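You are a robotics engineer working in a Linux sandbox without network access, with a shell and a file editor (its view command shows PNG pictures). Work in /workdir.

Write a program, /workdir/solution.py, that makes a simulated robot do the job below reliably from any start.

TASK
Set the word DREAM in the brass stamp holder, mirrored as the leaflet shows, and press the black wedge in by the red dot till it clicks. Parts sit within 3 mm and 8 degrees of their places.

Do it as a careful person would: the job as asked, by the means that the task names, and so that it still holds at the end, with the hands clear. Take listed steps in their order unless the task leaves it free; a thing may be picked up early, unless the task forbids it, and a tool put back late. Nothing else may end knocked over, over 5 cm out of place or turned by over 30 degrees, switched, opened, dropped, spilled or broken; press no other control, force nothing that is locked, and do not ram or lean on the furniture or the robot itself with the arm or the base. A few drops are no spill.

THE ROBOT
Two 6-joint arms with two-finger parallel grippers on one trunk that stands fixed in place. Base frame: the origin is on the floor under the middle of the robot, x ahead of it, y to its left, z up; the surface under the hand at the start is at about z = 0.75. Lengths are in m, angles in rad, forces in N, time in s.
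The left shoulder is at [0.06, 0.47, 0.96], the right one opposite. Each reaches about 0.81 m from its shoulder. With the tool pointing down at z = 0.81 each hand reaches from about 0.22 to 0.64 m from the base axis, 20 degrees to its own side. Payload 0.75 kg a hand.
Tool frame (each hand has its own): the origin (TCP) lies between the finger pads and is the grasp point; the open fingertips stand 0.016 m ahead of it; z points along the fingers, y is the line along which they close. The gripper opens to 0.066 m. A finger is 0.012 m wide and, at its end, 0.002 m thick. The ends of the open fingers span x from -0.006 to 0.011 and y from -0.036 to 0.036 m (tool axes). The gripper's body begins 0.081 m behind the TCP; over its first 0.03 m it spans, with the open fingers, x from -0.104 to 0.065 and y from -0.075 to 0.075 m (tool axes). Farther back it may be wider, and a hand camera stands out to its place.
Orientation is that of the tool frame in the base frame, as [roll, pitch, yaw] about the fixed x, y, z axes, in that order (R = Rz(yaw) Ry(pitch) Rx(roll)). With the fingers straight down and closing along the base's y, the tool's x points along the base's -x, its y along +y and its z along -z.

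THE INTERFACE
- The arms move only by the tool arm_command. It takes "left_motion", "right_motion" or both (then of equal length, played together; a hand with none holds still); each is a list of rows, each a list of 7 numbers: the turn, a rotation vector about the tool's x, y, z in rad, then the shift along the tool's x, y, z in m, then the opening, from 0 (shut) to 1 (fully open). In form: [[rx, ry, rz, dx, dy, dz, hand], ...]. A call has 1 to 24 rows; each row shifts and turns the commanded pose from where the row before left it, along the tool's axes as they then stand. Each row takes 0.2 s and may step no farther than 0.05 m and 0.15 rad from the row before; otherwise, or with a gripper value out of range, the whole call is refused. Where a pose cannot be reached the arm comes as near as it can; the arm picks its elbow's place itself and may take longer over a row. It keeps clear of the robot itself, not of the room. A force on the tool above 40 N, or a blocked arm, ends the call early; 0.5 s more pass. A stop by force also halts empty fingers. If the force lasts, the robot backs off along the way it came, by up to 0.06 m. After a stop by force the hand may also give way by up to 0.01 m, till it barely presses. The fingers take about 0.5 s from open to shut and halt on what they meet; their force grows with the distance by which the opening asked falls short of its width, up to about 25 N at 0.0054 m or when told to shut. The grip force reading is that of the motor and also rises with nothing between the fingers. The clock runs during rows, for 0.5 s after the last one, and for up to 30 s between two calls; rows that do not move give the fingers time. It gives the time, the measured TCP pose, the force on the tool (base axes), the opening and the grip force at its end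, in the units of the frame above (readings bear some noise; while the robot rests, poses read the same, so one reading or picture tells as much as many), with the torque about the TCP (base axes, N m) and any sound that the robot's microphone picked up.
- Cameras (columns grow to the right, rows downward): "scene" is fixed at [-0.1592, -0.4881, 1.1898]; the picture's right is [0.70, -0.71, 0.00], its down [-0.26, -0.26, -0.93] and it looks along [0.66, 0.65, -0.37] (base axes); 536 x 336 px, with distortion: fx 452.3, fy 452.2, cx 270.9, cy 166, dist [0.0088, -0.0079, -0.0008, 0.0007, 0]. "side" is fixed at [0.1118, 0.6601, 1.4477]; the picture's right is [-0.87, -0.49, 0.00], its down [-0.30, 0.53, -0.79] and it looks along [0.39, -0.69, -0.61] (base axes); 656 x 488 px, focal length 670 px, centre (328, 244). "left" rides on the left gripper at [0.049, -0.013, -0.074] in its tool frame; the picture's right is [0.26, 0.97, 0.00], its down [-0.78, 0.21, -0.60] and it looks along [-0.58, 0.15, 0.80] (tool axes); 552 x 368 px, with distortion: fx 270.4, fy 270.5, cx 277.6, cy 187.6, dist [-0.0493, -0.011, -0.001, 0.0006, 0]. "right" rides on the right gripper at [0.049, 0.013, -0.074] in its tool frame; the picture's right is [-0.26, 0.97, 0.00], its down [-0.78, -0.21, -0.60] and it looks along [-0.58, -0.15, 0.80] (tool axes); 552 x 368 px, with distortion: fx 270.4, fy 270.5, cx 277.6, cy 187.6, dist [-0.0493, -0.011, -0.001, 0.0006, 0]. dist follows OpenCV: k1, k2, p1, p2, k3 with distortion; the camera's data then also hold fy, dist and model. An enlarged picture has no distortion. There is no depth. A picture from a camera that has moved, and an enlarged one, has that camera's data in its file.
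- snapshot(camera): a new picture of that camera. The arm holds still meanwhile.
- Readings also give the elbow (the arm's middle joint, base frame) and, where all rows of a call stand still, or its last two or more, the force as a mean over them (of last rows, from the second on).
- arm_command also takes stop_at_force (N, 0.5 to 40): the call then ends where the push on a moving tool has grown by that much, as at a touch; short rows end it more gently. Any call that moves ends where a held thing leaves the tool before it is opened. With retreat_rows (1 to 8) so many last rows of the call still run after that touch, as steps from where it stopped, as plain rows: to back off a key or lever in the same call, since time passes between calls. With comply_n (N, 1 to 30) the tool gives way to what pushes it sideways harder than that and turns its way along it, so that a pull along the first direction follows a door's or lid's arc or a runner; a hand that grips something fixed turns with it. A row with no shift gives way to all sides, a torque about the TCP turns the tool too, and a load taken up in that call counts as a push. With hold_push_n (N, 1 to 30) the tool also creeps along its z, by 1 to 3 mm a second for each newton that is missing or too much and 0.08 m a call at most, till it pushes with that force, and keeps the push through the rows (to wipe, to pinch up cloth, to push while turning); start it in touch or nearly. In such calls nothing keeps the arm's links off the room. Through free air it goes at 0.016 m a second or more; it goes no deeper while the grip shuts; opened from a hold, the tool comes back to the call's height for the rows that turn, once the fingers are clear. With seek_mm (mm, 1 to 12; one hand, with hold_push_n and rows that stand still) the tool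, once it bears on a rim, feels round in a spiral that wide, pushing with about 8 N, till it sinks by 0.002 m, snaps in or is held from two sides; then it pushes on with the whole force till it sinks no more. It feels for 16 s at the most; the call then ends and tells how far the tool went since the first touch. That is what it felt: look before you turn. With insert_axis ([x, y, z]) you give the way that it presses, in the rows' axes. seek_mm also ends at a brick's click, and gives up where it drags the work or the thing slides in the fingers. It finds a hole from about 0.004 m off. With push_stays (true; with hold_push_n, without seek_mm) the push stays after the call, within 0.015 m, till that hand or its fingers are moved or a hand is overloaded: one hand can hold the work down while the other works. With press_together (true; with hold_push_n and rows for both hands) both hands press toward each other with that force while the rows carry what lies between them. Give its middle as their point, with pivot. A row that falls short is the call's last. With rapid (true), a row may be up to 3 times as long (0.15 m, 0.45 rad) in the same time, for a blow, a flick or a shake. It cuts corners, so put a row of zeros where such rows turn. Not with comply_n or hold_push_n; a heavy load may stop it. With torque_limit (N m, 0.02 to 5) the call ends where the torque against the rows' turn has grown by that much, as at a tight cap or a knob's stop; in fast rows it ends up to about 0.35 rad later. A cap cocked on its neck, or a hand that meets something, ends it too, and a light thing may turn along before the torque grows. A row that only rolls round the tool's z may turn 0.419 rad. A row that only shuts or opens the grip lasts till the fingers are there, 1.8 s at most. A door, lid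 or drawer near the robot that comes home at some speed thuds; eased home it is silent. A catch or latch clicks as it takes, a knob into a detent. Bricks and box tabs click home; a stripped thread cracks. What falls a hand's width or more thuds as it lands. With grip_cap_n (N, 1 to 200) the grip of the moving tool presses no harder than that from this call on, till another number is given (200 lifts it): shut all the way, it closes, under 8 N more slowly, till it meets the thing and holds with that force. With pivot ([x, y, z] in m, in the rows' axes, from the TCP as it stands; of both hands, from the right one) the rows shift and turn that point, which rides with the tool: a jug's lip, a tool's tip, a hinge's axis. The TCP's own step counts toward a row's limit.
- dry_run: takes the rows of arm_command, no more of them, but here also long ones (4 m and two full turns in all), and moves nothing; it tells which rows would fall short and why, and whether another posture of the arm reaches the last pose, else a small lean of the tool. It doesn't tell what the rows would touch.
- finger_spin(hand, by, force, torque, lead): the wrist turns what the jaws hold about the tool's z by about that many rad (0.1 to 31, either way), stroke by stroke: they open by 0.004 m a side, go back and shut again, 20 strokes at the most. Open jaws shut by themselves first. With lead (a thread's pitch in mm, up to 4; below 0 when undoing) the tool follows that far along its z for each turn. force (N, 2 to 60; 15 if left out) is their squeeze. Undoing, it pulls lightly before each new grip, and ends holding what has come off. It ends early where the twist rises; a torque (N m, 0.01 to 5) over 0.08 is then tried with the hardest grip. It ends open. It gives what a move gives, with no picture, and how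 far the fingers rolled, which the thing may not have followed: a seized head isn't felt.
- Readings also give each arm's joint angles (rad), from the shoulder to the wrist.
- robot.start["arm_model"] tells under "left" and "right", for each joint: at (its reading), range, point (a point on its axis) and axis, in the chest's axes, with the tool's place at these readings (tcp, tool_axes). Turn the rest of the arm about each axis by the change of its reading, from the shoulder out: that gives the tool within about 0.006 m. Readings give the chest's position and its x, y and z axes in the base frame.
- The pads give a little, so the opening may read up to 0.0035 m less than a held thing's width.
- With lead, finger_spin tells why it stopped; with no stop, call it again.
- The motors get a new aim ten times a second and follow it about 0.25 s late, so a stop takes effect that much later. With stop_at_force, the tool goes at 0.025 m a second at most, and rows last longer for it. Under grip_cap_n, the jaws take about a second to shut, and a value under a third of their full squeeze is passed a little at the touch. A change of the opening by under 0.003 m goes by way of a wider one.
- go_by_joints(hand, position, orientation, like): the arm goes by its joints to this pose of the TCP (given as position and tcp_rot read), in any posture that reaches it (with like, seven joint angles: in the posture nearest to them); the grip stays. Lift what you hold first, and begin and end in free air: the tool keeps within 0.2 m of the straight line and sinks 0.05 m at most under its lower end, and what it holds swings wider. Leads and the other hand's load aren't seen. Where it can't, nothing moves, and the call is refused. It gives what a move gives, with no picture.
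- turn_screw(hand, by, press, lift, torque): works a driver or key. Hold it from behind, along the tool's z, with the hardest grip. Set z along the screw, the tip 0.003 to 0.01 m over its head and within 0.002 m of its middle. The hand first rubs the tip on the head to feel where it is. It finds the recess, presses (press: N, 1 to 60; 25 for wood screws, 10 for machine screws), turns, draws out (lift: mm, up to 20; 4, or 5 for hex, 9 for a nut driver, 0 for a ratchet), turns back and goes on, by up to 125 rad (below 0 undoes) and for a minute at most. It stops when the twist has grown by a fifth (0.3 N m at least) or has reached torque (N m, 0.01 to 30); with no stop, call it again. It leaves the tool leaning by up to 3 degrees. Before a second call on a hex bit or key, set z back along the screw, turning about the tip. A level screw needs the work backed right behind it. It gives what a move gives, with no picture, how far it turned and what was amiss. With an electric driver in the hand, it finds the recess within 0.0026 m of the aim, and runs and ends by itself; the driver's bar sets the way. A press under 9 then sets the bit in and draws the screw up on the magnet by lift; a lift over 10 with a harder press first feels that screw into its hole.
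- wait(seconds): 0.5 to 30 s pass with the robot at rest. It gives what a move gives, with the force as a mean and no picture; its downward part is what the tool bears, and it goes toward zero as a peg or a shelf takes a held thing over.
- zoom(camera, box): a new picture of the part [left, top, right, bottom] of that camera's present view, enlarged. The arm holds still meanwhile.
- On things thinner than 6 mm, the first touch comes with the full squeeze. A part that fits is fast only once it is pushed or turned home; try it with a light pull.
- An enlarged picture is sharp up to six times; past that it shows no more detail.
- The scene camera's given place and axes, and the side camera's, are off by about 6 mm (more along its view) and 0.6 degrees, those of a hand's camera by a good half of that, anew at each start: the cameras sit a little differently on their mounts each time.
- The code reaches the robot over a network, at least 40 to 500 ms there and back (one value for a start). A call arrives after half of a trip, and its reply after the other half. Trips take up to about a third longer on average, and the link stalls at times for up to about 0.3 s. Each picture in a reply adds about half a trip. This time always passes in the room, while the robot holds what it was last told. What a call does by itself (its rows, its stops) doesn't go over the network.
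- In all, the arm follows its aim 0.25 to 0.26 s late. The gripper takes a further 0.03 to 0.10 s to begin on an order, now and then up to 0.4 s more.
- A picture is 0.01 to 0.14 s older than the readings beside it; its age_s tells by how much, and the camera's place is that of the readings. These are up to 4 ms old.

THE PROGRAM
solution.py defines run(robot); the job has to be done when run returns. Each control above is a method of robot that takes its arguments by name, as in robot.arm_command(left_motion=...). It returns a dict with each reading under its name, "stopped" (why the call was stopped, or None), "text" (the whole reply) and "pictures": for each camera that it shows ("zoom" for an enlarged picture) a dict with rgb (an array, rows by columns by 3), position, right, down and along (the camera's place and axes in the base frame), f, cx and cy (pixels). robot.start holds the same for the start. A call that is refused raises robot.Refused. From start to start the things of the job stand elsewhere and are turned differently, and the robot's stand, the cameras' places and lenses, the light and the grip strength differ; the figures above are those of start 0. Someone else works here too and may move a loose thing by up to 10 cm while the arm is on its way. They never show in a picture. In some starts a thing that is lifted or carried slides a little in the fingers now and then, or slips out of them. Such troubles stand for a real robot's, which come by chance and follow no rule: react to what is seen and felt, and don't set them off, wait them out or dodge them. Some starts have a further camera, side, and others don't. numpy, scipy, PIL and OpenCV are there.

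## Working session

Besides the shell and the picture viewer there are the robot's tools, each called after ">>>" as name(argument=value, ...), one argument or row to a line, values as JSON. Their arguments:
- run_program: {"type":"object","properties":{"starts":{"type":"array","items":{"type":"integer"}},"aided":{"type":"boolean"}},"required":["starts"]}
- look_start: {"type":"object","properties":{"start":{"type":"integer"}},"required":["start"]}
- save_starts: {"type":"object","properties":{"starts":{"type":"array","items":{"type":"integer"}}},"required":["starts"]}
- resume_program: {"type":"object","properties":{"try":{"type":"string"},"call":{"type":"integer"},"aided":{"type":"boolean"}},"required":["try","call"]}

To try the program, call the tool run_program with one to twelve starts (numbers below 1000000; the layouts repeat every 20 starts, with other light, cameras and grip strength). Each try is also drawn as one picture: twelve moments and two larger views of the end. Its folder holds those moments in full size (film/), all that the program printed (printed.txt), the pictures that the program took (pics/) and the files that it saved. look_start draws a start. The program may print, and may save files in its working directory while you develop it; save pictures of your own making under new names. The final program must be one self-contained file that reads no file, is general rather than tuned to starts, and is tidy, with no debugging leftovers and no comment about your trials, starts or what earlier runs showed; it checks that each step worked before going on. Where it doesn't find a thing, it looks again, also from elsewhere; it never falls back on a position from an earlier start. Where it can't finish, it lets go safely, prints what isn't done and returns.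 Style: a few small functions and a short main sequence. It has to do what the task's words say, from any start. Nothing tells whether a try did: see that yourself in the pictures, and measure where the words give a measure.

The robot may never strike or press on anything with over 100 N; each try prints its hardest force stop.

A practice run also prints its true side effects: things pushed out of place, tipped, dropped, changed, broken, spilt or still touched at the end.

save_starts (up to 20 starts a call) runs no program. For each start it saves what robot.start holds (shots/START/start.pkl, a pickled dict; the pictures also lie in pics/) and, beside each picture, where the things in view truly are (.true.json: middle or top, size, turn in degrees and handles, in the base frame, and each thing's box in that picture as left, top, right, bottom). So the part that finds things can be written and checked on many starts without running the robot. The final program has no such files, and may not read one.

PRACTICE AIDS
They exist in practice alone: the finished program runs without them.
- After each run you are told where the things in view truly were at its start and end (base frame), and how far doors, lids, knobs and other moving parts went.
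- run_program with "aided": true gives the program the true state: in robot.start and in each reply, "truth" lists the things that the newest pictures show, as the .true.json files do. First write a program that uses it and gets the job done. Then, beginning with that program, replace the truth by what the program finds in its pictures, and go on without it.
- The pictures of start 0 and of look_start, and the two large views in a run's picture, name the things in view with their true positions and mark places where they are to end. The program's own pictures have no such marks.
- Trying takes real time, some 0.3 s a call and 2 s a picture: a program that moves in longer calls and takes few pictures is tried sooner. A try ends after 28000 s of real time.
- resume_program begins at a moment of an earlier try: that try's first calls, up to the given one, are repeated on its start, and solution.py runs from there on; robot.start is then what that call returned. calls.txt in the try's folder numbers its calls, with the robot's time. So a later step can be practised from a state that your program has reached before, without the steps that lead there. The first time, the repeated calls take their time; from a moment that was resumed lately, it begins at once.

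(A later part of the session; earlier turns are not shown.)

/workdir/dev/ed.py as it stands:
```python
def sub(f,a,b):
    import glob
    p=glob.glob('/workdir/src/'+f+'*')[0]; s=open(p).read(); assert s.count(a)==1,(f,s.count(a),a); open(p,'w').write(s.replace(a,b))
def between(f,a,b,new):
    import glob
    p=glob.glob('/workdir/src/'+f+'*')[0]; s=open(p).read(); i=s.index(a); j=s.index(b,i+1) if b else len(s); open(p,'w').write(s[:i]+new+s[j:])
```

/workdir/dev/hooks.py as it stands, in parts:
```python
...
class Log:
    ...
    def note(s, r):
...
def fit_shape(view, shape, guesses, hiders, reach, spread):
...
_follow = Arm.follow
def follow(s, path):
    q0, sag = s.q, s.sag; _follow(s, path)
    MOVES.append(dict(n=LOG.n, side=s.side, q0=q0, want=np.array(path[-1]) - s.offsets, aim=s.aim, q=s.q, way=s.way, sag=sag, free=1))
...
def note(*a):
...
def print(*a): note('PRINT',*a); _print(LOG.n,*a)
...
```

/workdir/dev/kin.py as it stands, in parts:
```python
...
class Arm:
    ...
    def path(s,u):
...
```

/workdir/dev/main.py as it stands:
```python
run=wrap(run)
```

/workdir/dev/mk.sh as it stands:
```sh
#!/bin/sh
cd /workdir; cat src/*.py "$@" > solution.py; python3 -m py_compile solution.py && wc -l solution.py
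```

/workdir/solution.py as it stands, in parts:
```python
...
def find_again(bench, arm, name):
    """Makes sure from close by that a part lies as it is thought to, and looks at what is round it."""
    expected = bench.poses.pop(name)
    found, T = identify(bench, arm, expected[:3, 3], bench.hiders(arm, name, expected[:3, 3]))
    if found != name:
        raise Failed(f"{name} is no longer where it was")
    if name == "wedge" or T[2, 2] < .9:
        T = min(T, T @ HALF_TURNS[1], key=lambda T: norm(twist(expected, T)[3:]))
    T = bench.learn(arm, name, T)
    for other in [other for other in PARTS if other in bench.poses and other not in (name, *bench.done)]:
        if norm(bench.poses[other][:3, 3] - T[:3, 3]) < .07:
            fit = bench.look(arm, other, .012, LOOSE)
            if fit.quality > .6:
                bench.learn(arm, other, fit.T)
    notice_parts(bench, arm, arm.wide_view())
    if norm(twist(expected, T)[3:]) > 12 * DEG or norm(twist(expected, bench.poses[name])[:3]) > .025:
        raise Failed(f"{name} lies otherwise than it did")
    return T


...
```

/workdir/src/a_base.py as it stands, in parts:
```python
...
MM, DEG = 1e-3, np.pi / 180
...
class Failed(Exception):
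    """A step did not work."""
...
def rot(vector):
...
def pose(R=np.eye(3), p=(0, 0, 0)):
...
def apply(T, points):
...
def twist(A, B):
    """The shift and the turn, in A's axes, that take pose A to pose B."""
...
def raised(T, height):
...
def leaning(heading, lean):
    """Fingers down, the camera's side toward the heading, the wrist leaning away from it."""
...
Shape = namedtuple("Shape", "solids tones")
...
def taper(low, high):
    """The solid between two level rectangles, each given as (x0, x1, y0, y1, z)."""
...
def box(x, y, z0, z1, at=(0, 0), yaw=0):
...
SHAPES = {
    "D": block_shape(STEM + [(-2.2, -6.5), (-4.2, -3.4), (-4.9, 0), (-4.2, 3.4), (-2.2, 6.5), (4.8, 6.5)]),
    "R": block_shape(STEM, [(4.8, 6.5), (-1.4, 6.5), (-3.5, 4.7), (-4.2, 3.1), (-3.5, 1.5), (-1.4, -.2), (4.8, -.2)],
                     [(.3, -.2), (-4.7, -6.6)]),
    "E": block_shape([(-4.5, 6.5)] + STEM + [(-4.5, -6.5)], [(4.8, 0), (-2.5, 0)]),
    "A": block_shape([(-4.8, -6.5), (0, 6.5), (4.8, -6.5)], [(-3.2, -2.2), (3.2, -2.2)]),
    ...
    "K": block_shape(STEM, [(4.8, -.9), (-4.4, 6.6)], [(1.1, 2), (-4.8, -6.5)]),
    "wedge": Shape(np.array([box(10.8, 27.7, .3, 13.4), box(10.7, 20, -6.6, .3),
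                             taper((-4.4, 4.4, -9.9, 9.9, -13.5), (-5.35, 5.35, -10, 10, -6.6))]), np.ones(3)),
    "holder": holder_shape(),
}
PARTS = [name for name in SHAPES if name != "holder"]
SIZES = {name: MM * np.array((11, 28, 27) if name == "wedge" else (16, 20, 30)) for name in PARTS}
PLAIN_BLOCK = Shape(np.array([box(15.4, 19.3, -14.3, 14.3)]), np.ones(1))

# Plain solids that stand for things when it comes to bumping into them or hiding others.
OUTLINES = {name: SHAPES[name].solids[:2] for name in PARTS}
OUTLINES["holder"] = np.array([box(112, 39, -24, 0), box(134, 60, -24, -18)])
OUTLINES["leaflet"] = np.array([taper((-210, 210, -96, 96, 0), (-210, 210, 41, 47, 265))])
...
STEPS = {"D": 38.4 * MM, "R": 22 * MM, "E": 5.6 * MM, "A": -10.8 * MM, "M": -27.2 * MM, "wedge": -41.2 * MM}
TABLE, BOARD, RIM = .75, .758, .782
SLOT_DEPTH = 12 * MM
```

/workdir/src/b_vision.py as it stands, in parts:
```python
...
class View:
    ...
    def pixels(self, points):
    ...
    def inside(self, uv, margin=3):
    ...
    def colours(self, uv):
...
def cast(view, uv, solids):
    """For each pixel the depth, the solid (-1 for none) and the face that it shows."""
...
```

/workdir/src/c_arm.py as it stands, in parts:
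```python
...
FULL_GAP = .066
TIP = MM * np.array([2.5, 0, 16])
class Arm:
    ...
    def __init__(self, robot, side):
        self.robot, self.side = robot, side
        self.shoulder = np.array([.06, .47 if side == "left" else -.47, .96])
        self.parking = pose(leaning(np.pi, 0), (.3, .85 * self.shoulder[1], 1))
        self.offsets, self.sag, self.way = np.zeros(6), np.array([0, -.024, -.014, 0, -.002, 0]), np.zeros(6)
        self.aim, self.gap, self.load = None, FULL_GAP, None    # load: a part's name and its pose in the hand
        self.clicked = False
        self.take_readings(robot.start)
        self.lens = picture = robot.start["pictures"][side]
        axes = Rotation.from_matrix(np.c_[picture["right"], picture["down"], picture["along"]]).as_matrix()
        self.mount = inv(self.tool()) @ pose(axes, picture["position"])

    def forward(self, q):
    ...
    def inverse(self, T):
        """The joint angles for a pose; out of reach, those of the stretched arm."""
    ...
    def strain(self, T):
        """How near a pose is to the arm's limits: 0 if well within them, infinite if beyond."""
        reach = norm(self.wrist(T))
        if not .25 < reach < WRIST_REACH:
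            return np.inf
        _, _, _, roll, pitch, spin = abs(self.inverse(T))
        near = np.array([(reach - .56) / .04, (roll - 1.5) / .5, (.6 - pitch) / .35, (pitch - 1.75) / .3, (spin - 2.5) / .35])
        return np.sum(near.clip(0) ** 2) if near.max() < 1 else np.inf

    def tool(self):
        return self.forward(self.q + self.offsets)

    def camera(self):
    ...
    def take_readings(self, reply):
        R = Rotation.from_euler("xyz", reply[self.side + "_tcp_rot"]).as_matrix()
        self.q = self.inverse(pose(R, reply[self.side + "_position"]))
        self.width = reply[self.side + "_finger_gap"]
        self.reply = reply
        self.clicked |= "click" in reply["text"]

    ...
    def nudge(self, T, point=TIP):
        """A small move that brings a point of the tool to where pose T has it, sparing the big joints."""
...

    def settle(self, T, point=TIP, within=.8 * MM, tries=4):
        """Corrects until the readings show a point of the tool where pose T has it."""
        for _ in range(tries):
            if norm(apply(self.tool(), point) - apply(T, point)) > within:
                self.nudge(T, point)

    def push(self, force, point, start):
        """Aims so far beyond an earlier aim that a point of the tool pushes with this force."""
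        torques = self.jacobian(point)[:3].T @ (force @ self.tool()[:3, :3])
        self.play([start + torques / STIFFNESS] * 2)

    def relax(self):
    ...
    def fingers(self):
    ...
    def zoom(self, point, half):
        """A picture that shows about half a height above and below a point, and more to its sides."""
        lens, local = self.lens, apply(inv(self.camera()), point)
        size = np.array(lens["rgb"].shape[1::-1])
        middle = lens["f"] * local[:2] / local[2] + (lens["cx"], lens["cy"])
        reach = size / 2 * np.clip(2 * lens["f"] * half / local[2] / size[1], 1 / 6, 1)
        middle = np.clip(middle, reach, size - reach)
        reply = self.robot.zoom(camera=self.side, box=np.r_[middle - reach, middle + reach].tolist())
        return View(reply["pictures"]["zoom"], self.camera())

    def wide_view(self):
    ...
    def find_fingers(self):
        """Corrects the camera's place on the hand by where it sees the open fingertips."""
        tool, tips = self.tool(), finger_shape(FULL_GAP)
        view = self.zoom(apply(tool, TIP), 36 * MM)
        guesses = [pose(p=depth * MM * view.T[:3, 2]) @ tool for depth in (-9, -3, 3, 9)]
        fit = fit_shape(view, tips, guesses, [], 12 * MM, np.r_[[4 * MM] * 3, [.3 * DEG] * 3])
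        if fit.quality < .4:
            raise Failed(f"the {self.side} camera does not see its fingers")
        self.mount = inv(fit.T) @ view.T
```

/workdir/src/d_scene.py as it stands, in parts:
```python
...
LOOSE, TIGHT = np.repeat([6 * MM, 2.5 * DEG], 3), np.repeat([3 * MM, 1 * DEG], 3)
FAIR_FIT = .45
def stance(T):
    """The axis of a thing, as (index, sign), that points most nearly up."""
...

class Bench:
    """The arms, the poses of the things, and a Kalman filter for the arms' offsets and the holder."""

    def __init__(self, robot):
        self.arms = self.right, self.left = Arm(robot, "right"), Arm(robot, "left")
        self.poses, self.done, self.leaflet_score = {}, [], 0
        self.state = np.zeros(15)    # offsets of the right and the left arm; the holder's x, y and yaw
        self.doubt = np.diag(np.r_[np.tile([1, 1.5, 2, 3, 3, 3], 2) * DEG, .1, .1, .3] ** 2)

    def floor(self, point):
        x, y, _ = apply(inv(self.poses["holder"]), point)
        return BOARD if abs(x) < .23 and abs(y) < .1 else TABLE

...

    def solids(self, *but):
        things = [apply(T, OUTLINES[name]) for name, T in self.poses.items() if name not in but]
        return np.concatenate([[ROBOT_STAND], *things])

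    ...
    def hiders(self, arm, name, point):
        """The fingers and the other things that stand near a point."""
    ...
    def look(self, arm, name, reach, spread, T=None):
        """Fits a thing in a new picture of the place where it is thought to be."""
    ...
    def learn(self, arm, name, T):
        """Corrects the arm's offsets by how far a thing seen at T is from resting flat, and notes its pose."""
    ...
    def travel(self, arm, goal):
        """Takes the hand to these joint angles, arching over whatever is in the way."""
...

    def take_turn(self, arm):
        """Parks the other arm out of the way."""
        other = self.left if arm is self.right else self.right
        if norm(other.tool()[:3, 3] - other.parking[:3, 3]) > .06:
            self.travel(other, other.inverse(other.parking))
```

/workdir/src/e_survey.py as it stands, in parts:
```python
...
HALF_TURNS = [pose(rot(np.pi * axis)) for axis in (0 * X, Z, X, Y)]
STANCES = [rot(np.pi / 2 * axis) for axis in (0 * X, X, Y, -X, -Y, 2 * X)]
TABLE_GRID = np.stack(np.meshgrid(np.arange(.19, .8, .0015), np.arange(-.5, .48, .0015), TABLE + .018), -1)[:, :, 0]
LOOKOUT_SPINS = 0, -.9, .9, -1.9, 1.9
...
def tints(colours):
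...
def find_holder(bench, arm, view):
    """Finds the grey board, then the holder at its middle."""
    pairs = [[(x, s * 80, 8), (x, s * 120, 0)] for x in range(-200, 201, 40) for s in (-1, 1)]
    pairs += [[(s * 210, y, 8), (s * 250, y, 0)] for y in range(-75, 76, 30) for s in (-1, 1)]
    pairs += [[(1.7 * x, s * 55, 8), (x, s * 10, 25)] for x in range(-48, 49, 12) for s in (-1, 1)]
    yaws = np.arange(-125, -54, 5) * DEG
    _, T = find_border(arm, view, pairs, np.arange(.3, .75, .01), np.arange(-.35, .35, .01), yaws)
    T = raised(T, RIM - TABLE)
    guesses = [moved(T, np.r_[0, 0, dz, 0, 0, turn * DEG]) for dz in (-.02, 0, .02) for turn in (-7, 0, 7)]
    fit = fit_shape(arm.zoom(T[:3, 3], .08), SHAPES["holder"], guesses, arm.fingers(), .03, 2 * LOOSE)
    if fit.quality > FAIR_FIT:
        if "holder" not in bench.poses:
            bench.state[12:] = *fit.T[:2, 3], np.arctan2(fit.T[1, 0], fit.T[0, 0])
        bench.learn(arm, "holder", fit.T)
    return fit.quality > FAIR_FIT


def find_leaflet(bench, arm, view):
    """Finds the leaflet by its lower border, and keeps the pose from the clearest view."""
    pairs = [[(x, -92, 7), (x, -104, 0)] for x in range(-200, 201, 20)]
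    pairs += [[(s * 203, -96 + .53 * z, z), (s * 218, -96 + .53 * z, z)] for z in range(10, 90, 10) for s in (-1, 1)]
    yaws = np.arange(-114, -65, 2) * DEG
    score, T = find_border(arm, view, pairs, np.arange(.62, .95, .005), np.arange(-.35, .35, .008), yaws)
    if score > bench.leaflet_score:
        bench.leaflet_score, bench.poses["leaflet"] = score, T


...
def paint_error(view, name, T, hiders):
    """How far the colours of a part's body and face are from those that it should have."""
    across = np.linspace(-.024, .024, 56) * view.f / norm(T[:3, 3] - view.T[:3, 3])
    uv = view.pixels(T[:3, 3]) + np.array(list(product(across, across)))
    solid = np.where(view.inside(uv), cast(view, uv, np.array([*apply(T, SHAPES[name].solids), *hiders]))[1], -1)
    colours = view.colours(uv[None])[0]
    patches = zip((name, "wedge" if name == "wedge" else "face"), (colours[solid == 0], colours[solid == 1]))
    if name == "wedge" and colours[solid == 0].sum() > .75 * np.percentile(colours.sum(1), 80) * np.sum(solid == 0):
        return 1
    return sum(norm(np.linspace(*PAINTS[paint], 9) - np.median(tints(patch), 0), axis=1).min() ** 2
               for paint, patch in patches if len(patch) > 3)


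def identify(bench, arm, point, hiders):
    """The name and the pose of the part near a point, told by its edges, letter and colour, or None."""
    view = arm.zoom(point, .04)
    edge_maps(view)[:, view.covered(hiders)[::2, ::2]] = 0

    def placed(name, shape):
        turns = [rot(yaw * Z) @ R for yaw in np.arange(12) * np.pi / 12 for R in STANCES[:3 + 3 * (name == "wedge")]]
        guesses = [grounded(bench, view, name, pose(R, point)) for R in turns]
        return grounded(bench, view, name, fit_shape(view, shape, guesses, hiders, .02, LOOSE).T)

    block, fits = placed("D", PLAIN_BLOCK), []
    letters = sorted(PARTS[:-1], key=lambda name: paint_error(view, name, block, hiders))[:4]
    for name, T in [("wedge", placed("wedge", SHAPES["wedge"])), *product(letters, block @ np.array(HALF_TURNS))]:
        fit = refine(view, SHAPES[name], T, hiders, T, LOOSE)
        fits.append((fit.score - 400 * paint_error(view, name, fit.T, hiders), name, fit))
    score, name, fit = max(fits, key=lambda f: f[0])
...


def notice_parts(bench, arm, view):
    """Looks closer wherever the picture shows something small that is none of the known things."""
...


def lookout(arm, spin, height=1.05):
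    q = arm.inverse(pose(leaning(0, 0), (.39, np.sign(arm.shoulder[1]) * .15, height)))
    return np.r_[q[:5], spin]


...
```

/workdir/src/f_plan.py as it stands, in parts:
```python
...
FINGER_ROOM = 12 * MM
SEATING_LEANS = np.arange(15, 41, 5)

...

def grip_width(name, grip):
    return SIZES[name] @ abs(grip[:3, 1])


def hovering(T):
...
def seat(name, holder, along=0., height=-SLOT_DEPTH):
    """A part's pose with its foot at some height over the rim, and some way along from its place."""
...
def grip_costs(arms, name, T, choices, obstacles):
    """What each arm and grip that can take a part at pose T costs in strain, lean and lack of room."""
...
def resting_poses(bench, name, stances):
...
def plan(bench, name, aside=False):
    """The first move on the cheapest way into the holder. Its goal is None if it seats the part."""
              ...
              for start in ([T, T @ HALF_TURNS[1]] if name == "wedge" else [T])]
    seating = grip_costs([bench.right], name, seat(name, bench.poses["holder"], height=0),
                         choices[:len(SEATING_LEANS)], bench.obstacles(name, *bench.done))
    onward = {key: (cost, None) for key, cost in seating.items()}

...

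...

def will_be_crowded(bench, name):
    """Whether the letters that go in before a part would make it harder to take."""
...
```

```bash
cd /workdir && cp -r src /tmp/src_013 && cat > /tmp/e.py <<'E'
import sys; sys.path.insert(0,'dev')
from ed import *
between('a','    "wedge": Shape(','    "holder": holder_shape','''    "wedge": Shape(np.array([box(11, 28, .3, 12.8), taper((-5.5, 5.5, -14, 14, 12.8), (-4.85, 4.85, -13.35, 13.35, 13.5)),
                             box(10.7, 20, -6.6, .3), taper((-4.4, 4.4, -9.9, 9.9, -13.5), (-5.35, 5.35, -10, 10, -6.6))]),
                   np.ones(4)),
''')
sub('a','''OUTLINES["holder"]''','''OUTLINES["wedge"] = np.array([box(11, 28, .3, 13.5), box(10.7, 20, -13.5, .3)])
OUTLINES["holder"]''')
sub('a','TABLE, BOARD, RIM = .75, .758, .782\n','TABLE, BOARD, RIM = .75, .758, .782\nRED_DOT = -51.8 * MM * X\n')

sub('c','''        self.aim, self.gap, self.load = None, FULL_GAP, None    # load: a part's name and its pose in the hand
        self.clicked = False
''','''        self.aim, self.gap, self.load = None, FULL_GAP, None    # load: a part's name and its pose in the hand
        self.clicked = False
''')
between('c','        near = np.array([(reach','    def tool','''        near = np.array([(reach - .565) / .035, (roll - 1.5) / .5, (.6 - pitch) / .35, (pitch - 1.75) / .3, (spin - 2.5) / .35])
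        return near.clip(0) ** 2 @ (5, 1, 1, 1, 1) if near.max() < 1 else np.inf

''')
between('c','        self.reply = reply','    def follow','''        heard = str(reply.get("heard"))
        self.clicked = (self.clicked or "snap" in heard or "click" in heard) and "pop" not in heard

    def call(self, control, **arguments):
        try:
            reply = getattr(self.robot, control)(**arguments)
        except self.robot.Refused as reason:
            raise Failed(f"{control} was refused: {reason}") from None
        if control != "zoom":
            self.take_readings(reply)
        if reply["stopped"]:
            self.aim = self.q
            raise Failed(reply["stopped"])
        return reply

    def jump(self, T):
        """Goes to a pose in free air by the robot's own path, after which its aim is known."""
        aim = self.inverse(T) - self.offsets + self.sag
        T, signs = self.forward(aim), (-1, 1, 1, -1, 1, -1) if self.side == "left" else 1
        self.call("go_by_joints", hand=self.side, position=T[:3, 3].tolist(), like=np.insert(aim * signs, 2, 0).tolist(),
                  orientation=Rotation.from_matrix(T[:3, :3]).as_euler("xyz").tolist())
        self.aim = aim

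    def play(self, aims):
        """Sends the motors through these aims, in rows of lawful length, and lets them settle."""
        rows = []
        for aim in aims:
            for count in range(1, 99):
                poses = [self.forward(q) for q in np.linspace(self.aim, aim, count + 1)]
                steps = np.array([twist(a, b) for a, b in zip(poses, poses[1:])])
                if norm(steps[:, :3], axis=1).max() < .04 and norm(steps[:, 3:], axis=1).max() < .14:
                    break
            rows += [[*step[3:], *step[:3], self.gap / FULL_GAP] for step in steps.tolist()]
            self.aim = aim
        rows.append([0.] * 6 + [self.gap / FULL_GAP])
        for first in range(0, len(rows), 24):
            self.call("arm_command", **{self.side + "_motion": rows[first:first + 24]})

''')
between('c','    def settle','    def push','''    def settle(self, T, within, slack, point=TIP):
        """Corrects until a point of the tool is where pose T has it, or within slack above or below."""
        for _ in range(5):
            miss = apply(self.tool(), point) - apply(T, point)
            if norm(miss[:2]) < within and abs(miss[2]) < slack:
                return
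            self.nudge(raised(T, miss[2]) if abs(miss[2]) < slack else T, point)

''')
sub('c','reply = self.robot.zoom(camera','reply = self.call("zoom", camera')
between('c','        if fit.quality < .4:',None,'''        if fit.quality > .4:
            self.mount = inv(fit.T) @ view.T
        return fit.quality > .4
''')
sub('c','"""Corrects the camera\'s place on the hand by where it sees the open fingertips."""','"""Corrects the camera\'s place on the hand by where it sees the open fingertips, if it does."""')

sub('d','''class Bench:''','''def in_plane(T, normal):
    """The spread of the pose of a thing that is free to slide and turn in a plane."""
    across = np.arange(3) == np.argmax(abs(normal @ T[:3, :3]))
    return np.r_[np.where(across, .7, 3) * MM, np.where(across, 3, .6) * DEG]


class Bench:''')
between('d','    def floor','    def solids','''    def floor(self, foot):
        """The height of the table, the board, the holder's rim or the slot's bottom near a part's foot."""
        x, y, z = apply(inv(self.poses["holder"]), foot)
        if abs(x) < .056 and abs(y) < .019:
            return RIM - SLOT_DEPTH * (z < -SLOT_DEPTH / 2)
        return BOARD if abs(x) < .23 and abs(y) < .1 else TABLE

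    def resting(self, name, T):
        """The nearest pose in which a part rests flat."""
        axis, sign = stance(T)
        level, half = rot(np.cross(sign * T[:3, axis], Z)) @ T[:3, :3], SIZES[name][axis] / 2
        return pose(level, (*T[:2, 3], self.floor(T[:3, 3] - half * Z) + half))

''')
between('d','    def take_turn',None,'''    def park(self, arm):
        if norm(arm.tool()[:3, 3] - arm.parking[:3, 3]) > .06:
            self.travel(arm, arm.inverse(arm.parking))

    def take_turn(self, arm):
        self.park(self.left if arm is self.right else self.right)
''')

sub('e','yaws = np.arange(-125, -54, 5) * DEG','yaws = np.arange(-180, 0, 5) * DEG')
between('e','    fit = fit_shape(arm.zoom(T[:3, 3], .08)','def find_leaflet','''    view = arm.zoom(T[:3, 3], .08)
    fit = fit_shape(view, SHAPES["holder"], guesses, arm.fingers(), .03, 2 * LOOSE)
    for T in fit.T @ np.array(HALF_TURNS[:2]):
        if fit.quality > FAIR_FIT and tints(view.colours(view.pixels(apply(T, RED_DOT))[None, None]))[0, 0, 0] > .55:
            if "holder" not in bench.poses:
                bench.state[12:] = *T[:2, 3], np.arctan2(T[1, 0], T[0, 0])
            bench.learn(arm, "holder", T)
            return True
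    return False


''')
sub('e','"""Finds the grey board, then the holder at its middle."""','"""Finds the grey board, then the holder at its middle, then the end with the red dot."""')
between('e','    if name == "wedge" and colours','    return sum(norm','''    if name == "wedge" and colours[own].sum() > .75 * np.percentile(colours.sum(1), 80) * own.sum():
        return 1
''')
sub('e','''    colours = view.colours(uv[None])[0]
''','''    colours, own = view.colours(uv[None])[0], np.isin(solid, (0, 1))
''')
between('e','def notice_parts','def lookout','''def notice(bench, arm, point):
    name, T = identify(bench, arm, point, bench.hiders(arm, None, point))
    if name and name not in bench.done:
        bench.learn(arm, name, T)


def notice_parts(bench, arm, view):
    """Looks closer wherever the picture shows something small that is none of the known things."""
    above = np.log(view.colours(view.pixels(TABLE_GRID)) + 10)
    strength = cv2.blur(sum(cv2.cornerMinEigenVal(channel, 11) for channel in cv2.split(above)), (9, 9))
    peaks = (strength == cv2.dilate(strength, np.ones((15, 15)))) & (strength > .01)
    ring = np.array([rot(k * np.pi / 4 * Z) @ X for k in range(8)])
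    for point in TABLE_GRID[peaks][np.argsort(-strength[peaks])]:
        wide, close = view.pixels(point + .016 * ring), view.pixels(point + .007 * ring)
        covered = (cast(view, wide, arm.fingers())[1] >= 0).any() or (cast(view, close, bench.solids())[1] >= 0).any()
        if view.inside(wide).all() and not covered:
            notice(bench, arm, point)


''')
between('e','def lookout',None,'''def look_out(bench, arm, spin, height=1.05):
    """A wide view of the table from above, with the camera turned round the hand."""
    bench.take_turn(arm)
    arm.gap, q = FULL_GAP, arm.inverse(pose(leaning(0, 0), (.39, np.sign(arm.shoulder[1]) * .15, height)))
    bench.travel(arm, np.r_[q[:5], spin])
    return arm.wide_view()


def views_of_holder(bench, arm):
    """Takes the hand to three sides of the holder, and yields at each."""
    for turn, lean in (180, -25), (40, 35), (-40, 35):
        middle = bench.poses["holder"][:3, 3]
        R = leaning(np.arctan2(*(middle - arm.shoulder)[1::-1]) + turn * DEG, lean * DEG)
        views = [pose(R, middle - R @ (-.08 * far, 0, far)) for far in (.13, .17, .21, .25)]
        for T in [T for T in views if arm.strain(T) < np.inf][:1]:
            yield bench.travel(arm, arm.inverse(T))


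def calibrate(bench, arm):
    """Finds the holder and the leaflet, and learns the arm's offsets from several views of the holder."""
    for spin in LOOKOUT_SPINS:
        view = look_out(bench, arm, spin)
        if arm.find_fingers():
            view.T = arm.camera()
            if find_holder(bench, arm, view):
                break
    else:
        raise Failed("the holder is not in sight")
    view.T, bench.leaflet_score = arm.camera(), 0
    find_leaflet(bench, arm, view)
    for _ in views_of_holder(bench, arm):
        fit = bench.look(arm, "holder", .025, 1.5 * LOOSE)
        if fit.quality > FAIR_FIT:
            bench.learn(arm, "holder", fit.T)
    bench.leaflet_score = 0


def survey(bench, wanted, height=1.05):
    """Looks over the table with one arm after the other, until the wanted parts are known."""
    for arm, spin in product(bench.arms, LOOKOUT_SPINS):
        if not bench.poses.keys() >= set(wanted):
            view = look_out(bench, arm, spin, height)
            if abs(spin) < 1:
                find_leaflet(bench, arm, view)
            notice_parts(bench, arm, view)


def search(bench, name):
    """Looks for a missing part: over the table, on the holder, and at everything anew from elsewhere."""
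    survey(bench, [name])
    if name not in bench.poses:
        for _ in views_of_holder(bench, bench.left):
            for x, z in product(np.linspace(-.04, .04, 4), (0, .014)):
                if name not in bench.poses:
                    notice(bench, bench.left, apply(bench.poses["holder"], np.array([x, 0, z])))
    for height in .98, 1.1:
        if name not in bench.poses:
            earlier = {other: bench.poses.pop(other) for other in PARTS if other in bench.poses.keys() - bench.done}
            survey(bench, PARTS, height)
            bench.poses = earlier | bench.poses
    if name not in bench.poses:
        raise Failed(f"{name} is nowhere in sight")
''')

between('f','SEATING_LEANS =','def grip_width','''SEATING_WAYS = list(product((0, 180), range(15, 51, 5)))


def grips(name):
    """The grips with which a part can be seated, followed by those that serve to turn it."""
    ways = [(heading, lean, (0, 0, 6.5) if name == "wedge" else (2.5 * np.cos(heading * DEG), 0, 8))
            for heading, lean in SEATING_WAYS]
    ways += [(heading, lean, (0, 0, 6 if name == "wedge" or abs(lean) <= 50 else 0))
             for heading in range(0, 360, 90) for lean in (-35, 35, *range(-180, 180, 10))]
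    return [pose(leaning(heading * DEG, lean * DEG), MM * np.array(tip)) @ pose(p=-TIP) for heading, lean, tip in ways]


''')
sub('f','grip_costs([bench.right], name, seat','grip_costs(bench.arms, name, seat')
sub('f','len(SEATING_LEANS)','len(SEATING_WAYS)')
E
python3 /tmp/e.py && cat > src/g_steps.py <<'E'


# ---------------------------------------------------------------- handling parts

def find_again(bench, arm, name):
    """Makes sure from close by that a part lies as it is thought to, and looks at what is round it."""
    expected = bench.poses.pop(name)
    found, T = identify(bench, arm, expected[:3, 3], bench.hiders(arm, name, expected[:3, 3]))
    if found != name:
        notice_parts(bench, arm, arm.wide_view())
        raise Failed(f"{name} is no longer where it was")
    if name == "wedge":
        T = min(T, T @ HALF_TURNS[1], key=lambda T: norm(twist(expected, T)[3:]))
    bench.learn(arm, name, T)
    for other in [other for other in PARTS if other in bench.poses and other not in (name, *bench.done)]:
        if norm(bench.poses[other][:3, 3] - T[:3, 3]) < .07:
            fit = bench.look(arm, other, .012, LOOSE)
            if fit.quality > .6:
                bench.learn(arm, other, fit.T)
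    notice_parts(bench, arm, arm.wide_view())
    change = twist(expected, bench.poses[name])
    if norm(change[3:]) > 12 * DEG or norm(change[:3]) > .025:
        raise Failed(f"{name} lies otherwise than it did")


def pick(bench, name, move):
    arm, grip, width = move.arm, move.grip, grip_width(name, move.grip)
    bench.take_turn(arm)
    bench.poses[name], arm.gap = move.start, width + 2 * FINGER_ROOM
    bench.travel(arm, arm.inverse(hovering(move.start @ grip)))
    find_again(bench, arm, name)
    arm.gap, T = width + FINGER_ROOM, bench.poses.pop(name)
    arm.move(raised(T @ grip, 18 * MM))
    for height, within, slack in (15, 2, 4), (0, 1.5, 2):
        arm.settle(raised(T @ grip, height * MM), within * MM, slack * MM)
        fit = bench.look(arm, name, .008, in_plane(T, Z), T)
        if fit.quality < FAIR_FIT:
            raise Failed(f"{name} is not between the fingers")
        T = fit.T
    arm.settle(T @ grip, 1.5 * MM, 2 * MM)
    held = inv(arm.tool()) @ T
    note("held", name, twist(inv(grip), held) / MM)
    arm.grip(0)
    if abs(arm.width - width) > 4 * MM:
        raise Failed(f"the fingers missed {name}")
    arm.load = name, held
    arm.move(raised(arm.tool(), 18 * MM), hovering(arm.tool()))


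def holds(arm):
    return arm.load is not None and arm.width > grip_width(arm.load[0], inv(arm.load[1])) - 4 * MM


def see_load(arm):
    """Finds how the part sits between the fingers now, since it may have slid. Gives the picture."""
    name, held = arm.load
    if not holds(arm):
        raise Failed(f"{name} slipped out of the fingers")
    axis = np.argmax(abs(held[1, :3]))
    held = pose(rot(np.cross(held[:3, axis], Y) * np.sign(held[1, axis])) @ held[:3, :3], held[:3, 3] * (1, 0, 1))
    view = arm.zoom(apply(arm.tool(), held[:3, 3]), .04)
    for turns in [0], range(-40, 41, 10):
        guesses = [raised(arm.tool() @ pose(rot(turn * DEG * Y) @ held[:3, :3], held[:3, 3]), height * MM)
                   for turn, height in product(turns, (0, -4, 4))]
        fit = fit_shape(view, SHAPES[name], guesses, arm.fingers(), .002 + .001 * len(turns), in_plane(held, Y))
        if fit.quality > .55:
            break
    arm.load = name, inv(arm.tool()) @ fit.T if fit.quality > FAIR_FIT else held
    note("load", name, twist(held, arm.load[1]) / np.repeat([MM, DEG], 3), "q%.2f" % fit.quality)
    return view


def let_go(arm):
    """Opens the fingers a little and lifts the hand clear."""
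    arm.relax()
    arm.grip(min(arm.width + FINGER_ROOM, FULL_GAP))
    arm.load = None
    arm.move(raised(arm.tool(), 25 * MM), hovering(arm.tool()))


def set_down(bench, arm, goal):
    """Lowers the held part until the table stops it, and lets go."""
    name = arm.load[0]
    bench.travel(arm, arm.inverse(hovering(goal @ inv(arm.load[1]))))
    see_load(arm)
    tool = goal @ inv(arm.load[1])
    arm.move(raised(tool, 14 * MM))
    for depth in range(-5, 20, 4):
        arm.nudge(raised(tool, -depth * MM))
        if depth > 0 and arm.tool()[2, 3] - tool[2, 3] > (2.5 - depth) * MM:
            break
    T = bench.resting(name, arm.tool() @ arm.load[1])
    let_go(arm)
    bench.poses[name] = T


def recover(bench):
    """Brings the hands back into free air, and sets down what they hold."""
    for arm in bench.arms:
        low = arm.tool()[2, 3] < RIM + .04
        if holds(arm) and not arm.clicked:
            arm.move(raised(arm.tool(), .04 * low))
        elif low or arm.load:
            let_go(arm)
        arm.jump(arm.tool())
        if arm.load:
            set_down(bench, arm, place_for_load(bench, arm))


# ---------------------------------------------------------------- seating parts

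def see_holder(bench, arm, view, reach, spread):
    T = bench.poses["holder"]
    load = apply(arm.tool() @ arm.load[1], OUTLINES[arm.load[0]]) if arm.load else []
    fit = fit_shape(view, SHAPES["holder"], [T], [*bench.hiders(arm, "holder", T[:3, 3]), *load], reach, spread)
    if fit.quality < FAIR_FIT:
        raise Failed("the holder is not where it was")
    return fit.T


def insert(bench, arm):
    """Lowers the held part into the slot, a letter a little short of its place, and slides it home."""
    name = arm.load[0]
    short = .5 if name == "wedge" else -5
    tool = lambda along, height: seat(name, holder, along * MM, height * MM) @ inv(arm.load[1])
    foot = lambda: apply(arm.load[1], -SIZES[name][2] / 2 * Z)
    where = lambda: (apply(inv(holder) @ arm.tool(), foot()) - STEPS[name] * X) / MM
    holder = bench.poses["holder"]
    bench.travel(arm, arm.inverse(tool(-6, 45)))
    holder = bench.learn(arm, "holder", see_holder(bench, arm, see_load(arm), .012, TIGHT))
    for _ in range(6):
        arm.move(tool(-6, 26))
        for along, height, within in (-6, 26, 2), (short - 1, 9, 1.5):
            arm.settle(tool(along, height), within * MM, 4 * MM, foot())
            holder = see_holder(bench, arm, see_load(arm), .004, in_plane(holder, Z))
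        arm.settle(tool(short, 3), .6 * MM, 3 * MM, foot())
        note("above", name, where())
        for height in -5, -11:
            arm.nudge(tool(short, height), foot())
            note("in", name, where())
        if where()[2] < -7 or arm.clicked:
            break
        arm.move(raised(arm.tool(), 15 * MM))
    else:
        raise Failed(f"{name} does not go into the slot")
    if name == "wedge":
        return press(arm, foot())
    for along, height in (-2, -12), (0, -13), (0, -13):
        arm.nudge(tool(along, height), foot())
        note("down", name, where())


def press(arm, point):
    """Presses the held wedge down, harder and harder, until it clicks."""
    start = arm.aim
    for force in range(3, 22, 3):
        if not arm.clicked:
            arm.push(-force * Z, point, start)
            note("push", force, arm.tool()[:3, 3] / MM, arm.clicked)
    if not arm.clicked:
        raise Failed("the wedge does not click")


def sits_right(bench, arm, name):
    """Whether a new picture shows a part in its place in the holder."""
    view = arm.zoom(seat(name, bench.poses["holder"])[:3, 3], .045)
    T = seat(name, see_holder(bench, arm, view, .008, TIGHT))
    fit = fit_shape(view, SHAPES[name], [T], bench.hiders(arm, name, T[:3, 3]), .005, TIGHT)
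    off = twist(T, fit.T)
    note("sits", name, off / np.repeat([MM, DEG], 3), "q%.2f" % fit.quality)
    return fit.quality > FAIR_FIT and norm(off[:3]) < 7 * MM and norm(off[3:]) < 10 * DEG


# ---------------------------------------------------------------- the job

def handle(bench, name, aside=False):
    """Takes a part into the holder, or only aside, by as many moves and new tries as it needs."""
    troubles = 0
    for _ in range(10):
        search(bench, name)
        try:
            move = plan(bench, name, aside)
            note("move", name, move)
            pick(bench, name, move)
            if move.goal is not None:
                set_down(bench, move.arm, move.goal)
                if aside:
                    return
                continue
            insert(bench, move.arm)
            let_go(move.arm)
            bench.poses[name] = seat(name, bench.poses["holder"])
            if move.arm.clicked if name == "wedge" else sits_right(bench, move.arm, name):
                return bench.done.append(name)
            del bench.poses[name]
        except Failed as trouble:
            print("Trying again:", trouble)
            recover(bench)
            troubles += 1
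            if troubles % 3 == 0:
                look_round(bench)
    raise Failed(f"{name} would not go into its place")


def look_round(bench):
    for arm in bench.left, bench.right:
        calibrate(bench, arm)
    survey(bench, PARTS)


def run(robot):
    bench = Bench(robot)
    try:
        for arm in bench.arms:
            arm.jump(arm.parking)
        look_round(bench)
        for name in STEPS:
            if name in bench.poses and will_be_crowded(bench, name):
                handle(bench, name, aside=True)
        for name in STEPS:
            handle(bench, name)
        for arm in bench.arms:
            bench.park(arm)
    except Failed as trouble:
        print(f"Not done: {', '.join(name for name in STEPS if name not in bench.done) or 'parking'} ({trouble})")
E
cat >> src/f_plan.py <<'E'


def place_for_load(bench, arm):
    """A free spot where an arm can set down what it holds, upright if possible."""
    name, held = arm.load
    stops, obstacles = resting_poses(bench, name, STANCES), bench.obstacles()
    costs = [min(grip_costs([arm], name, stop, [inv(held)], obstacles).values(), default=np.inf) - stop[2, 2] for stop in stops]
    if min(costs, default=np.inf) == np.inf:
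        raise Failed(f"no free spot for {name}")
    return stops[np.argmin(costs)]
E
cat dev/t31.py; cat dev/t28.py; tail -c 200 src/f_plan.py | head -3; grep -n "will_be_crowded" -A7 src/f_plan.py | tail -4
```

```text
from spotlib import *
from multiprocessing import Pool
def layout(s):
    r=Rb(); r.start=pickle.load(open(f'shots/{s}/start.pkl','rb')); B=Bench(r); tr={t['name'].split()[0]:t for t in truth(s).values()}
    B.poses['holder']=H=pose(rot(-np.pi/2*Z),[*tr['brass']['centre'][:2],RIM])
    B.poses['leaflet']=pose(rot(tr['stamp']['yaw']*DEG*Z),[*tr['stamp']['centre'][:2],TABLE]) if 'stamp' in tr else pose(H[:3,:3],(H[0,3]+.26,H[1,3],TABLE))
    if s==6: B.poses['leaflet']=pose(rot(-96*DEG*Z),(.815,-.045,TABLE))
    LY={3:(1,169),6:(1,-171),12:(0,-7),14:(0,162),16:(0,-86),17:(0,-170),18:(0,-13),19:(1,-160)}
    for n in PARTS:
        if COL[n] not in tr: continue
        t=tr[COL[n]]; R=rot(t['yaw']*DEG*Z)
        if t['tilt']>30:
            ax,a=LY[s]; z=rot(a*DEG*Z)@X; R=np.c_[Z,np.cross(z,Z),z] if ax==0 else np.c_[np.cross(Z,z),Z,z]
        B.poses[n]=B.resting(n,pose(R,t['centre']))
    return B
def job(s):
    B=layout(s); o=f'{s:2d}'; t=time.process_time()
    for n in STEPS:
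        if will_be_crowded(B,n):
            m=plan(B,n,True); tool=B.poses[n]@m.grip; o+=f' [{n} {m.arm.side[0]} h{np.arctan2(tool[1,0],tool[0,0])/DEG:.0f} l{np.arcsin(tool[2,0])/DEG:.0f} {m.cost:.1f}]'; B.poses[n]=m.goal
    for n in STEPS:
        o+=f' {n[0]}:'
        for _ in range(5):
            try: m=plan(B,n)
            except Failed: o+='FAIL'; break
            tool=B.poses[n]@m.grip; ln=lambda T:round(np.arcsin(T[2,0])/DEG)
            o+=f'{m.arm.side[0]}{ln(tool)}'+(f'>{ln(m.goal@m.grip)},' if m.goal is not None else '')+(f'({m.cost:.1f})' if _==0 else '')
            if m.goal is None: break
            B.poses[n]=m.goal
        B.poses[n]=seat(n,B.poses['holder']); B.done.append(n)
    return o+' t%.0f'%(time.process_time()-t)
if __name__=='__main__':
    with Pool(2) as P: print('\n'.join(P.map(job,range(20),1)))
from spotlib import *
from multiprocessing import Pool
cv2.setNumThreads(1)
def job(o):
    B,A,v=bench_for(o); t=time.process_time()
    return identify(B,A,o['point'],B.hiders(A,None,o['point'])),time.process_time()-t
al=[]; seen=set(); hard={(118,16),(119,16),(116,63),(116,79),(118,39),(103,64),(106,72),(112,35),(112,51),(114,34),(116,34),(117,61),(119,33),(118,64),(118,5),(112,56)}
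for s in STARTS:
    for k,o in enumerate(load(s)):
        o['key']=(s,k); key=(s,o['side'],o['spin'],o['label'] or k); n=o['label']
        if (s,k) not in hard:
            if o['strength']<(.01 if n else .005) or key in seen or (n and not o['lying'][n] and (k%4 or n in 'PFK')): continue
        seen.add(key); al.append(o)
print(len(al))
with Pool(2) as P: out=P.map(job,al,4)
print('t',np.mean([o[1] for o in out])); bad=[]; cap={}
for o,((n,T),_) in zip(al,out):
    ok=n==o['label']; B,A,v=bench_for(o); e=ang=0
    if ok and n:
        G=B.resting(n,T); e=norm((G-o['true'][n])[:3,3])/MM; ang=norm(twist(o['true'][n],G)[3:])/DEG
        if n=='wedge': ang=min(ang,abs(180-ang))
        ok=e<14 and ((stance(G)[0]!=2) if o['lying'][n] else ang<8)
        if o['lying'][n]: cap.setdefault((o['s'],n),[]).append('%d%+d:%d'%(*stance(G),np.arctan2(G[1,2],G[0,2])/DEG))
    if not ok:
        print(o['key'],o['label'],'->',n,'e%.0f a%.0f'%(e,ang),'%.3f'%o['strength'],end='; ')
        im=overlay(v,SHAPES[n],T,[]) if n else v.rgb; bad.append(cv2.resize(im,(300,200),interpolation=cv2.INTER_AREA))
print()
for k,c in cap.items(): print(k,*c)
bad=bad[:20]; bad+=[bad[0]*0]*(-len(bad)%5)
cv2.imwrite('view/a.png',np.vstack([np.hstack(bad[k:k+5]) for k in range(0,len(bad),5)])[...,::-1])
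, obstacles).values(), default=np.inf) - stop[2, 2] for stop in stops]
    if min(costs, default=np.inf) == np.inf:
        raise Failed(f"no free spot for {name}")
97-                  for obstacles in (bench.obstacles(name), np.concatenate([bench.obstacles(name), *earlier])))
98-    return later > now + .4
99-
100-
```

```bash
cd /workdir && nproc && python3 - <<'E'
import sys; sys.path.insert(0,'dev')
from ed import *
sub('g','''    holder = bench.poses["holder"]
    bench.travel(arm, arm.inverse(tool(-6, 45)))''','''    holder, arm.clicked = bench.poses["holder"], False
    bench.travel(arm, arm.inverse(tool(-6, 45)))''')
E
time PYTHONDONTWRITEBYTECODE=1 python3 dev/t31.py; time python3 dev/t28.py
```

```text
2
 0 D:r20(0.1) R:l40(0.4) E:r30(0.2) A:r35(0.3) M:r35(0.9) w:r40(0.4) t2
 1 D:r-10>-10,(1.1)r15 R:l10>10,(1.1)r15 E:r0>0,(1.1)r15 A:r15(0.1) M:r45(0.4) w:r15(0.1) t23
 2 D:l-20>-20,(1.1)r15 R:l0>0,(1.1)r15 E:r15(0.1) A:l0>0,(1.1)r20 M:l0>0,(1.2)r25 w:l35(0.3) t33
 3 D:r20(0.1) R:l0>0,(2.7)l40>-50,r25 E:r30(0.2) A:l35>35,(1.6)r35 M:r0>0,(1.2)l30 w:l25(0.4) t53
 4 D:r15(0.4) R:l-20>-20,(1.2)r25 E:l35(0.3) A:r0>0,(1.3)r35 M:r40(0.3) w:l0>0,(1.1)l25 t23
 5 D:r20(0.1) R:r0>0,(1.1)r25 E:l35(0.3) A:l40(0.9) M:r40(0.3) w:l25(0.1) t10
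 6 D:r30(0.4) R:r40>40,(1.7)r30 E:r35(0.3) A:r-50>40,(1.9)r40 M:r45(0.6) w:r45(0.5) t27
 7 D:r15(0.1) R:r15(0.5) E:r-10>-10,(1.1)r15 A:r30(0.3) M:l-30>-30,(1.3)r15 w:r15(0.1) t17
 8 D:r20(0.1) R:r-20>-20,(1.3)r25 E:r0>0,(1.2)r30 A:l0>0,(1.3)r35 M:r40(0.3) w:l15(0.9) t23
 9 D:r-50>-50,(1.7)r20 R:r25(0.3) E:l0>0,(1.2)r30 A:l35(0.3) M:r10>10,(1.2)l30 w:l30(0.2) t24
10 D:r20(0.1) R:r25(0.2) E:r0>0,(1.2)r30 A:r35(0.3) M:l30(0.9) w:r40(0.5) t8
11 D:r35(0.3) R:l40(0.4) E:r0>0,(1.2)r30 A:r35(0.4) M:r0>0,(1.2)l30 w:r35(0.7) t16
12 D:r25(0.2) R:r25(0.1) E:l20>20,(2.7)r-40 A:r30(0.5) M:l35(0.5) w:l25(0.2) t18
13 D:r35(0.4) R:r15(0.1) E:r15(0.1) A:r20(0.3) M:l40(0.6) w:l35(0.3) t2
14 D:r30(0.4) R:r30(0.2) E:l10>10,(1.3)r35 A:l0>0,(2.2)r-40 M:l40>40,(2.0)r40 w:r0>0,(1.5)r45 t40
15 D:r0>0,(1.1)r20 R:r20(0.4) E:r-20>-20,(1.4)r30 A:l35(0.3) M:r0>0,(1.2)l30 w:r35(0.7) t23
16 [A r h70 l20 3.1] D:r-45(1.1) R:l40(0.6) E:r30(0.2) A:r35(0.3) M:r0>0,(1.2)l30 w:l25(0.2) t15
17 D:r15(0.1) R:r15(0.1) E:r15(0.1) A:l0>0,(1.1)r15 M:r15(0.1) w:r0>0,(2.5)r-40 t26
18 D:r15(0.1) R:r-20>-20,(2.9)r-45 E:r15(0.1) A:l45(0.5) M:l0>0,(1.1)r25 w:r30(0.2) t26
19 D:r15(0.1) R:r45(0.5) E:r0>0,(2.6)r40>-50,r15 A:r20(0.1) M:r25(0.1) w:r30(0.2) t39
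140
t 1.7161882185928576
(103, 64) R -> None e0 a0 0.036; (106, 72) A -> None e0 a0 0.034; (112, 12) A -> None e0 a0 0.184; (114, 28) wedge -> None e0 a0 0.041; (114, 34) D -> E e0 a0 0.109; (114, 40) wedge -> None e0 a0 0.047; (116, 34) E -> None e0 a0 0.130; (117, 7) wedge -> wedge e10 a61 0.039; (117, 16) wedge -> None e0 a0 0.036; (117, 28) wedge -> wedge e11 a61 0.035; (117, 33) wedge -> wedge e10 a60 0.041; (117, 61) M -> M e5 a178 0.032; (118, 64) R -> None e0 a0 0.039; (119, 9) E -> None e0 a0 0.023; (119, 29) E -> None e0 a0 0.046; (119, 33) D -> None e0 a0 0.079; 
(103, 'R') 1+1:169 1+1:169 1+1:169 1+1:169 1+1:168
(106, 'A') 1+1:-170 1+1:-171 1+1:-171 1+1:-170 1+1:-171 1+1:-171
(112, 'E') 0+1:-7 0+1:-7 0-1:-6 0+1:-6 0+1:-6
(114, 'A') 0+1:162 0+1:162 0+1:162 0+1:162 0+1:162 0+1:162 0+1:162
(116, 'D') 0+1:-86 0-1:-86 0-1:-86 0-1:-85 0+1:-85
(117, 'wedge') 2+1:34 2+1:-79 2+1:176 0+1:-170 0+1:-170
(118, 'R') 0+1:-13 0-1:-13 0-1:-13 0-1:-13
(119, 'E') 1+1:-160 1+1:-160 1+1:-160 1+1:-161
real	4m42.243s
user	7m28.977s
sys	0m0.350s

real	2m17.077s
user	4m2.894s
sys	0m2.201s
```

View /workdir/view/a.png

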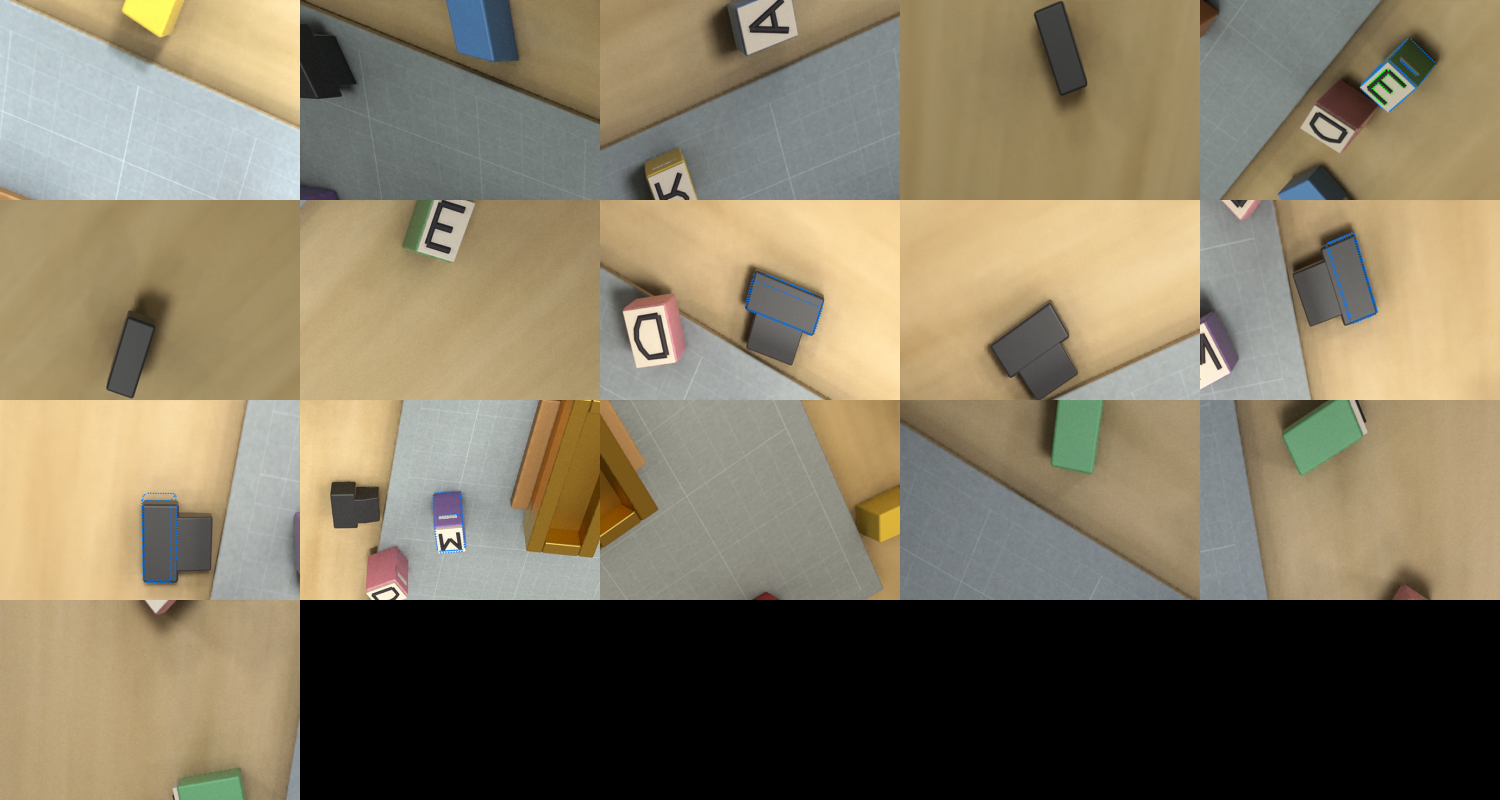

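```bash
cd /workdir && python3 - <<'E'
import sys; sys.path.insert(0,'dev')
from ed import *
sub('a','''PLAIN_BLOCK = Shape(np.array([box(15.4, 19.3, -14.3, 14.3)]), np.ones(1))
''','''PLAIN_BLOCK = Shape(np.array([box(15.4, 19.3, -14.3, 14.3)]), np.ones(1))
PLAIN_WEDGE = Shape(np.array([box(10.8, 27.7, .3, 13.4), *SHAPES["wedge"].solids[2:]]), np.ones(3))
''')
sub('e','placed("wedge", SHAPES["wedge"])','placed("wedge", PLAIN_WEDGE)')
sub('g','''    if name == "wedge":
        T = min(T''','''    if name == "wedge" or T[2, 2] < .9:
        T = min(T''')
E
sed 's/seen.add(key); al.append(o)/seen.add(key); al+=[o]*(n=="wedge")/' dev/t28.py > dev/t28w.py; python3 dev/t28w.py; dev/mk.sh dev/hooks.py dev/main.py
```

```text
22
t 1.4833883927727276
(114, 28) wedge -> None e0 a0 0.041; (114, 40) wedge -> None e0 a0 0.047; (117, 16) wedge -> None e0 a0 0.036; 
(117, 'wedge') 0+1:-170 0+1:-169 0+1:-170 0+1:-170 0+1:-170
1201 solution.py
```

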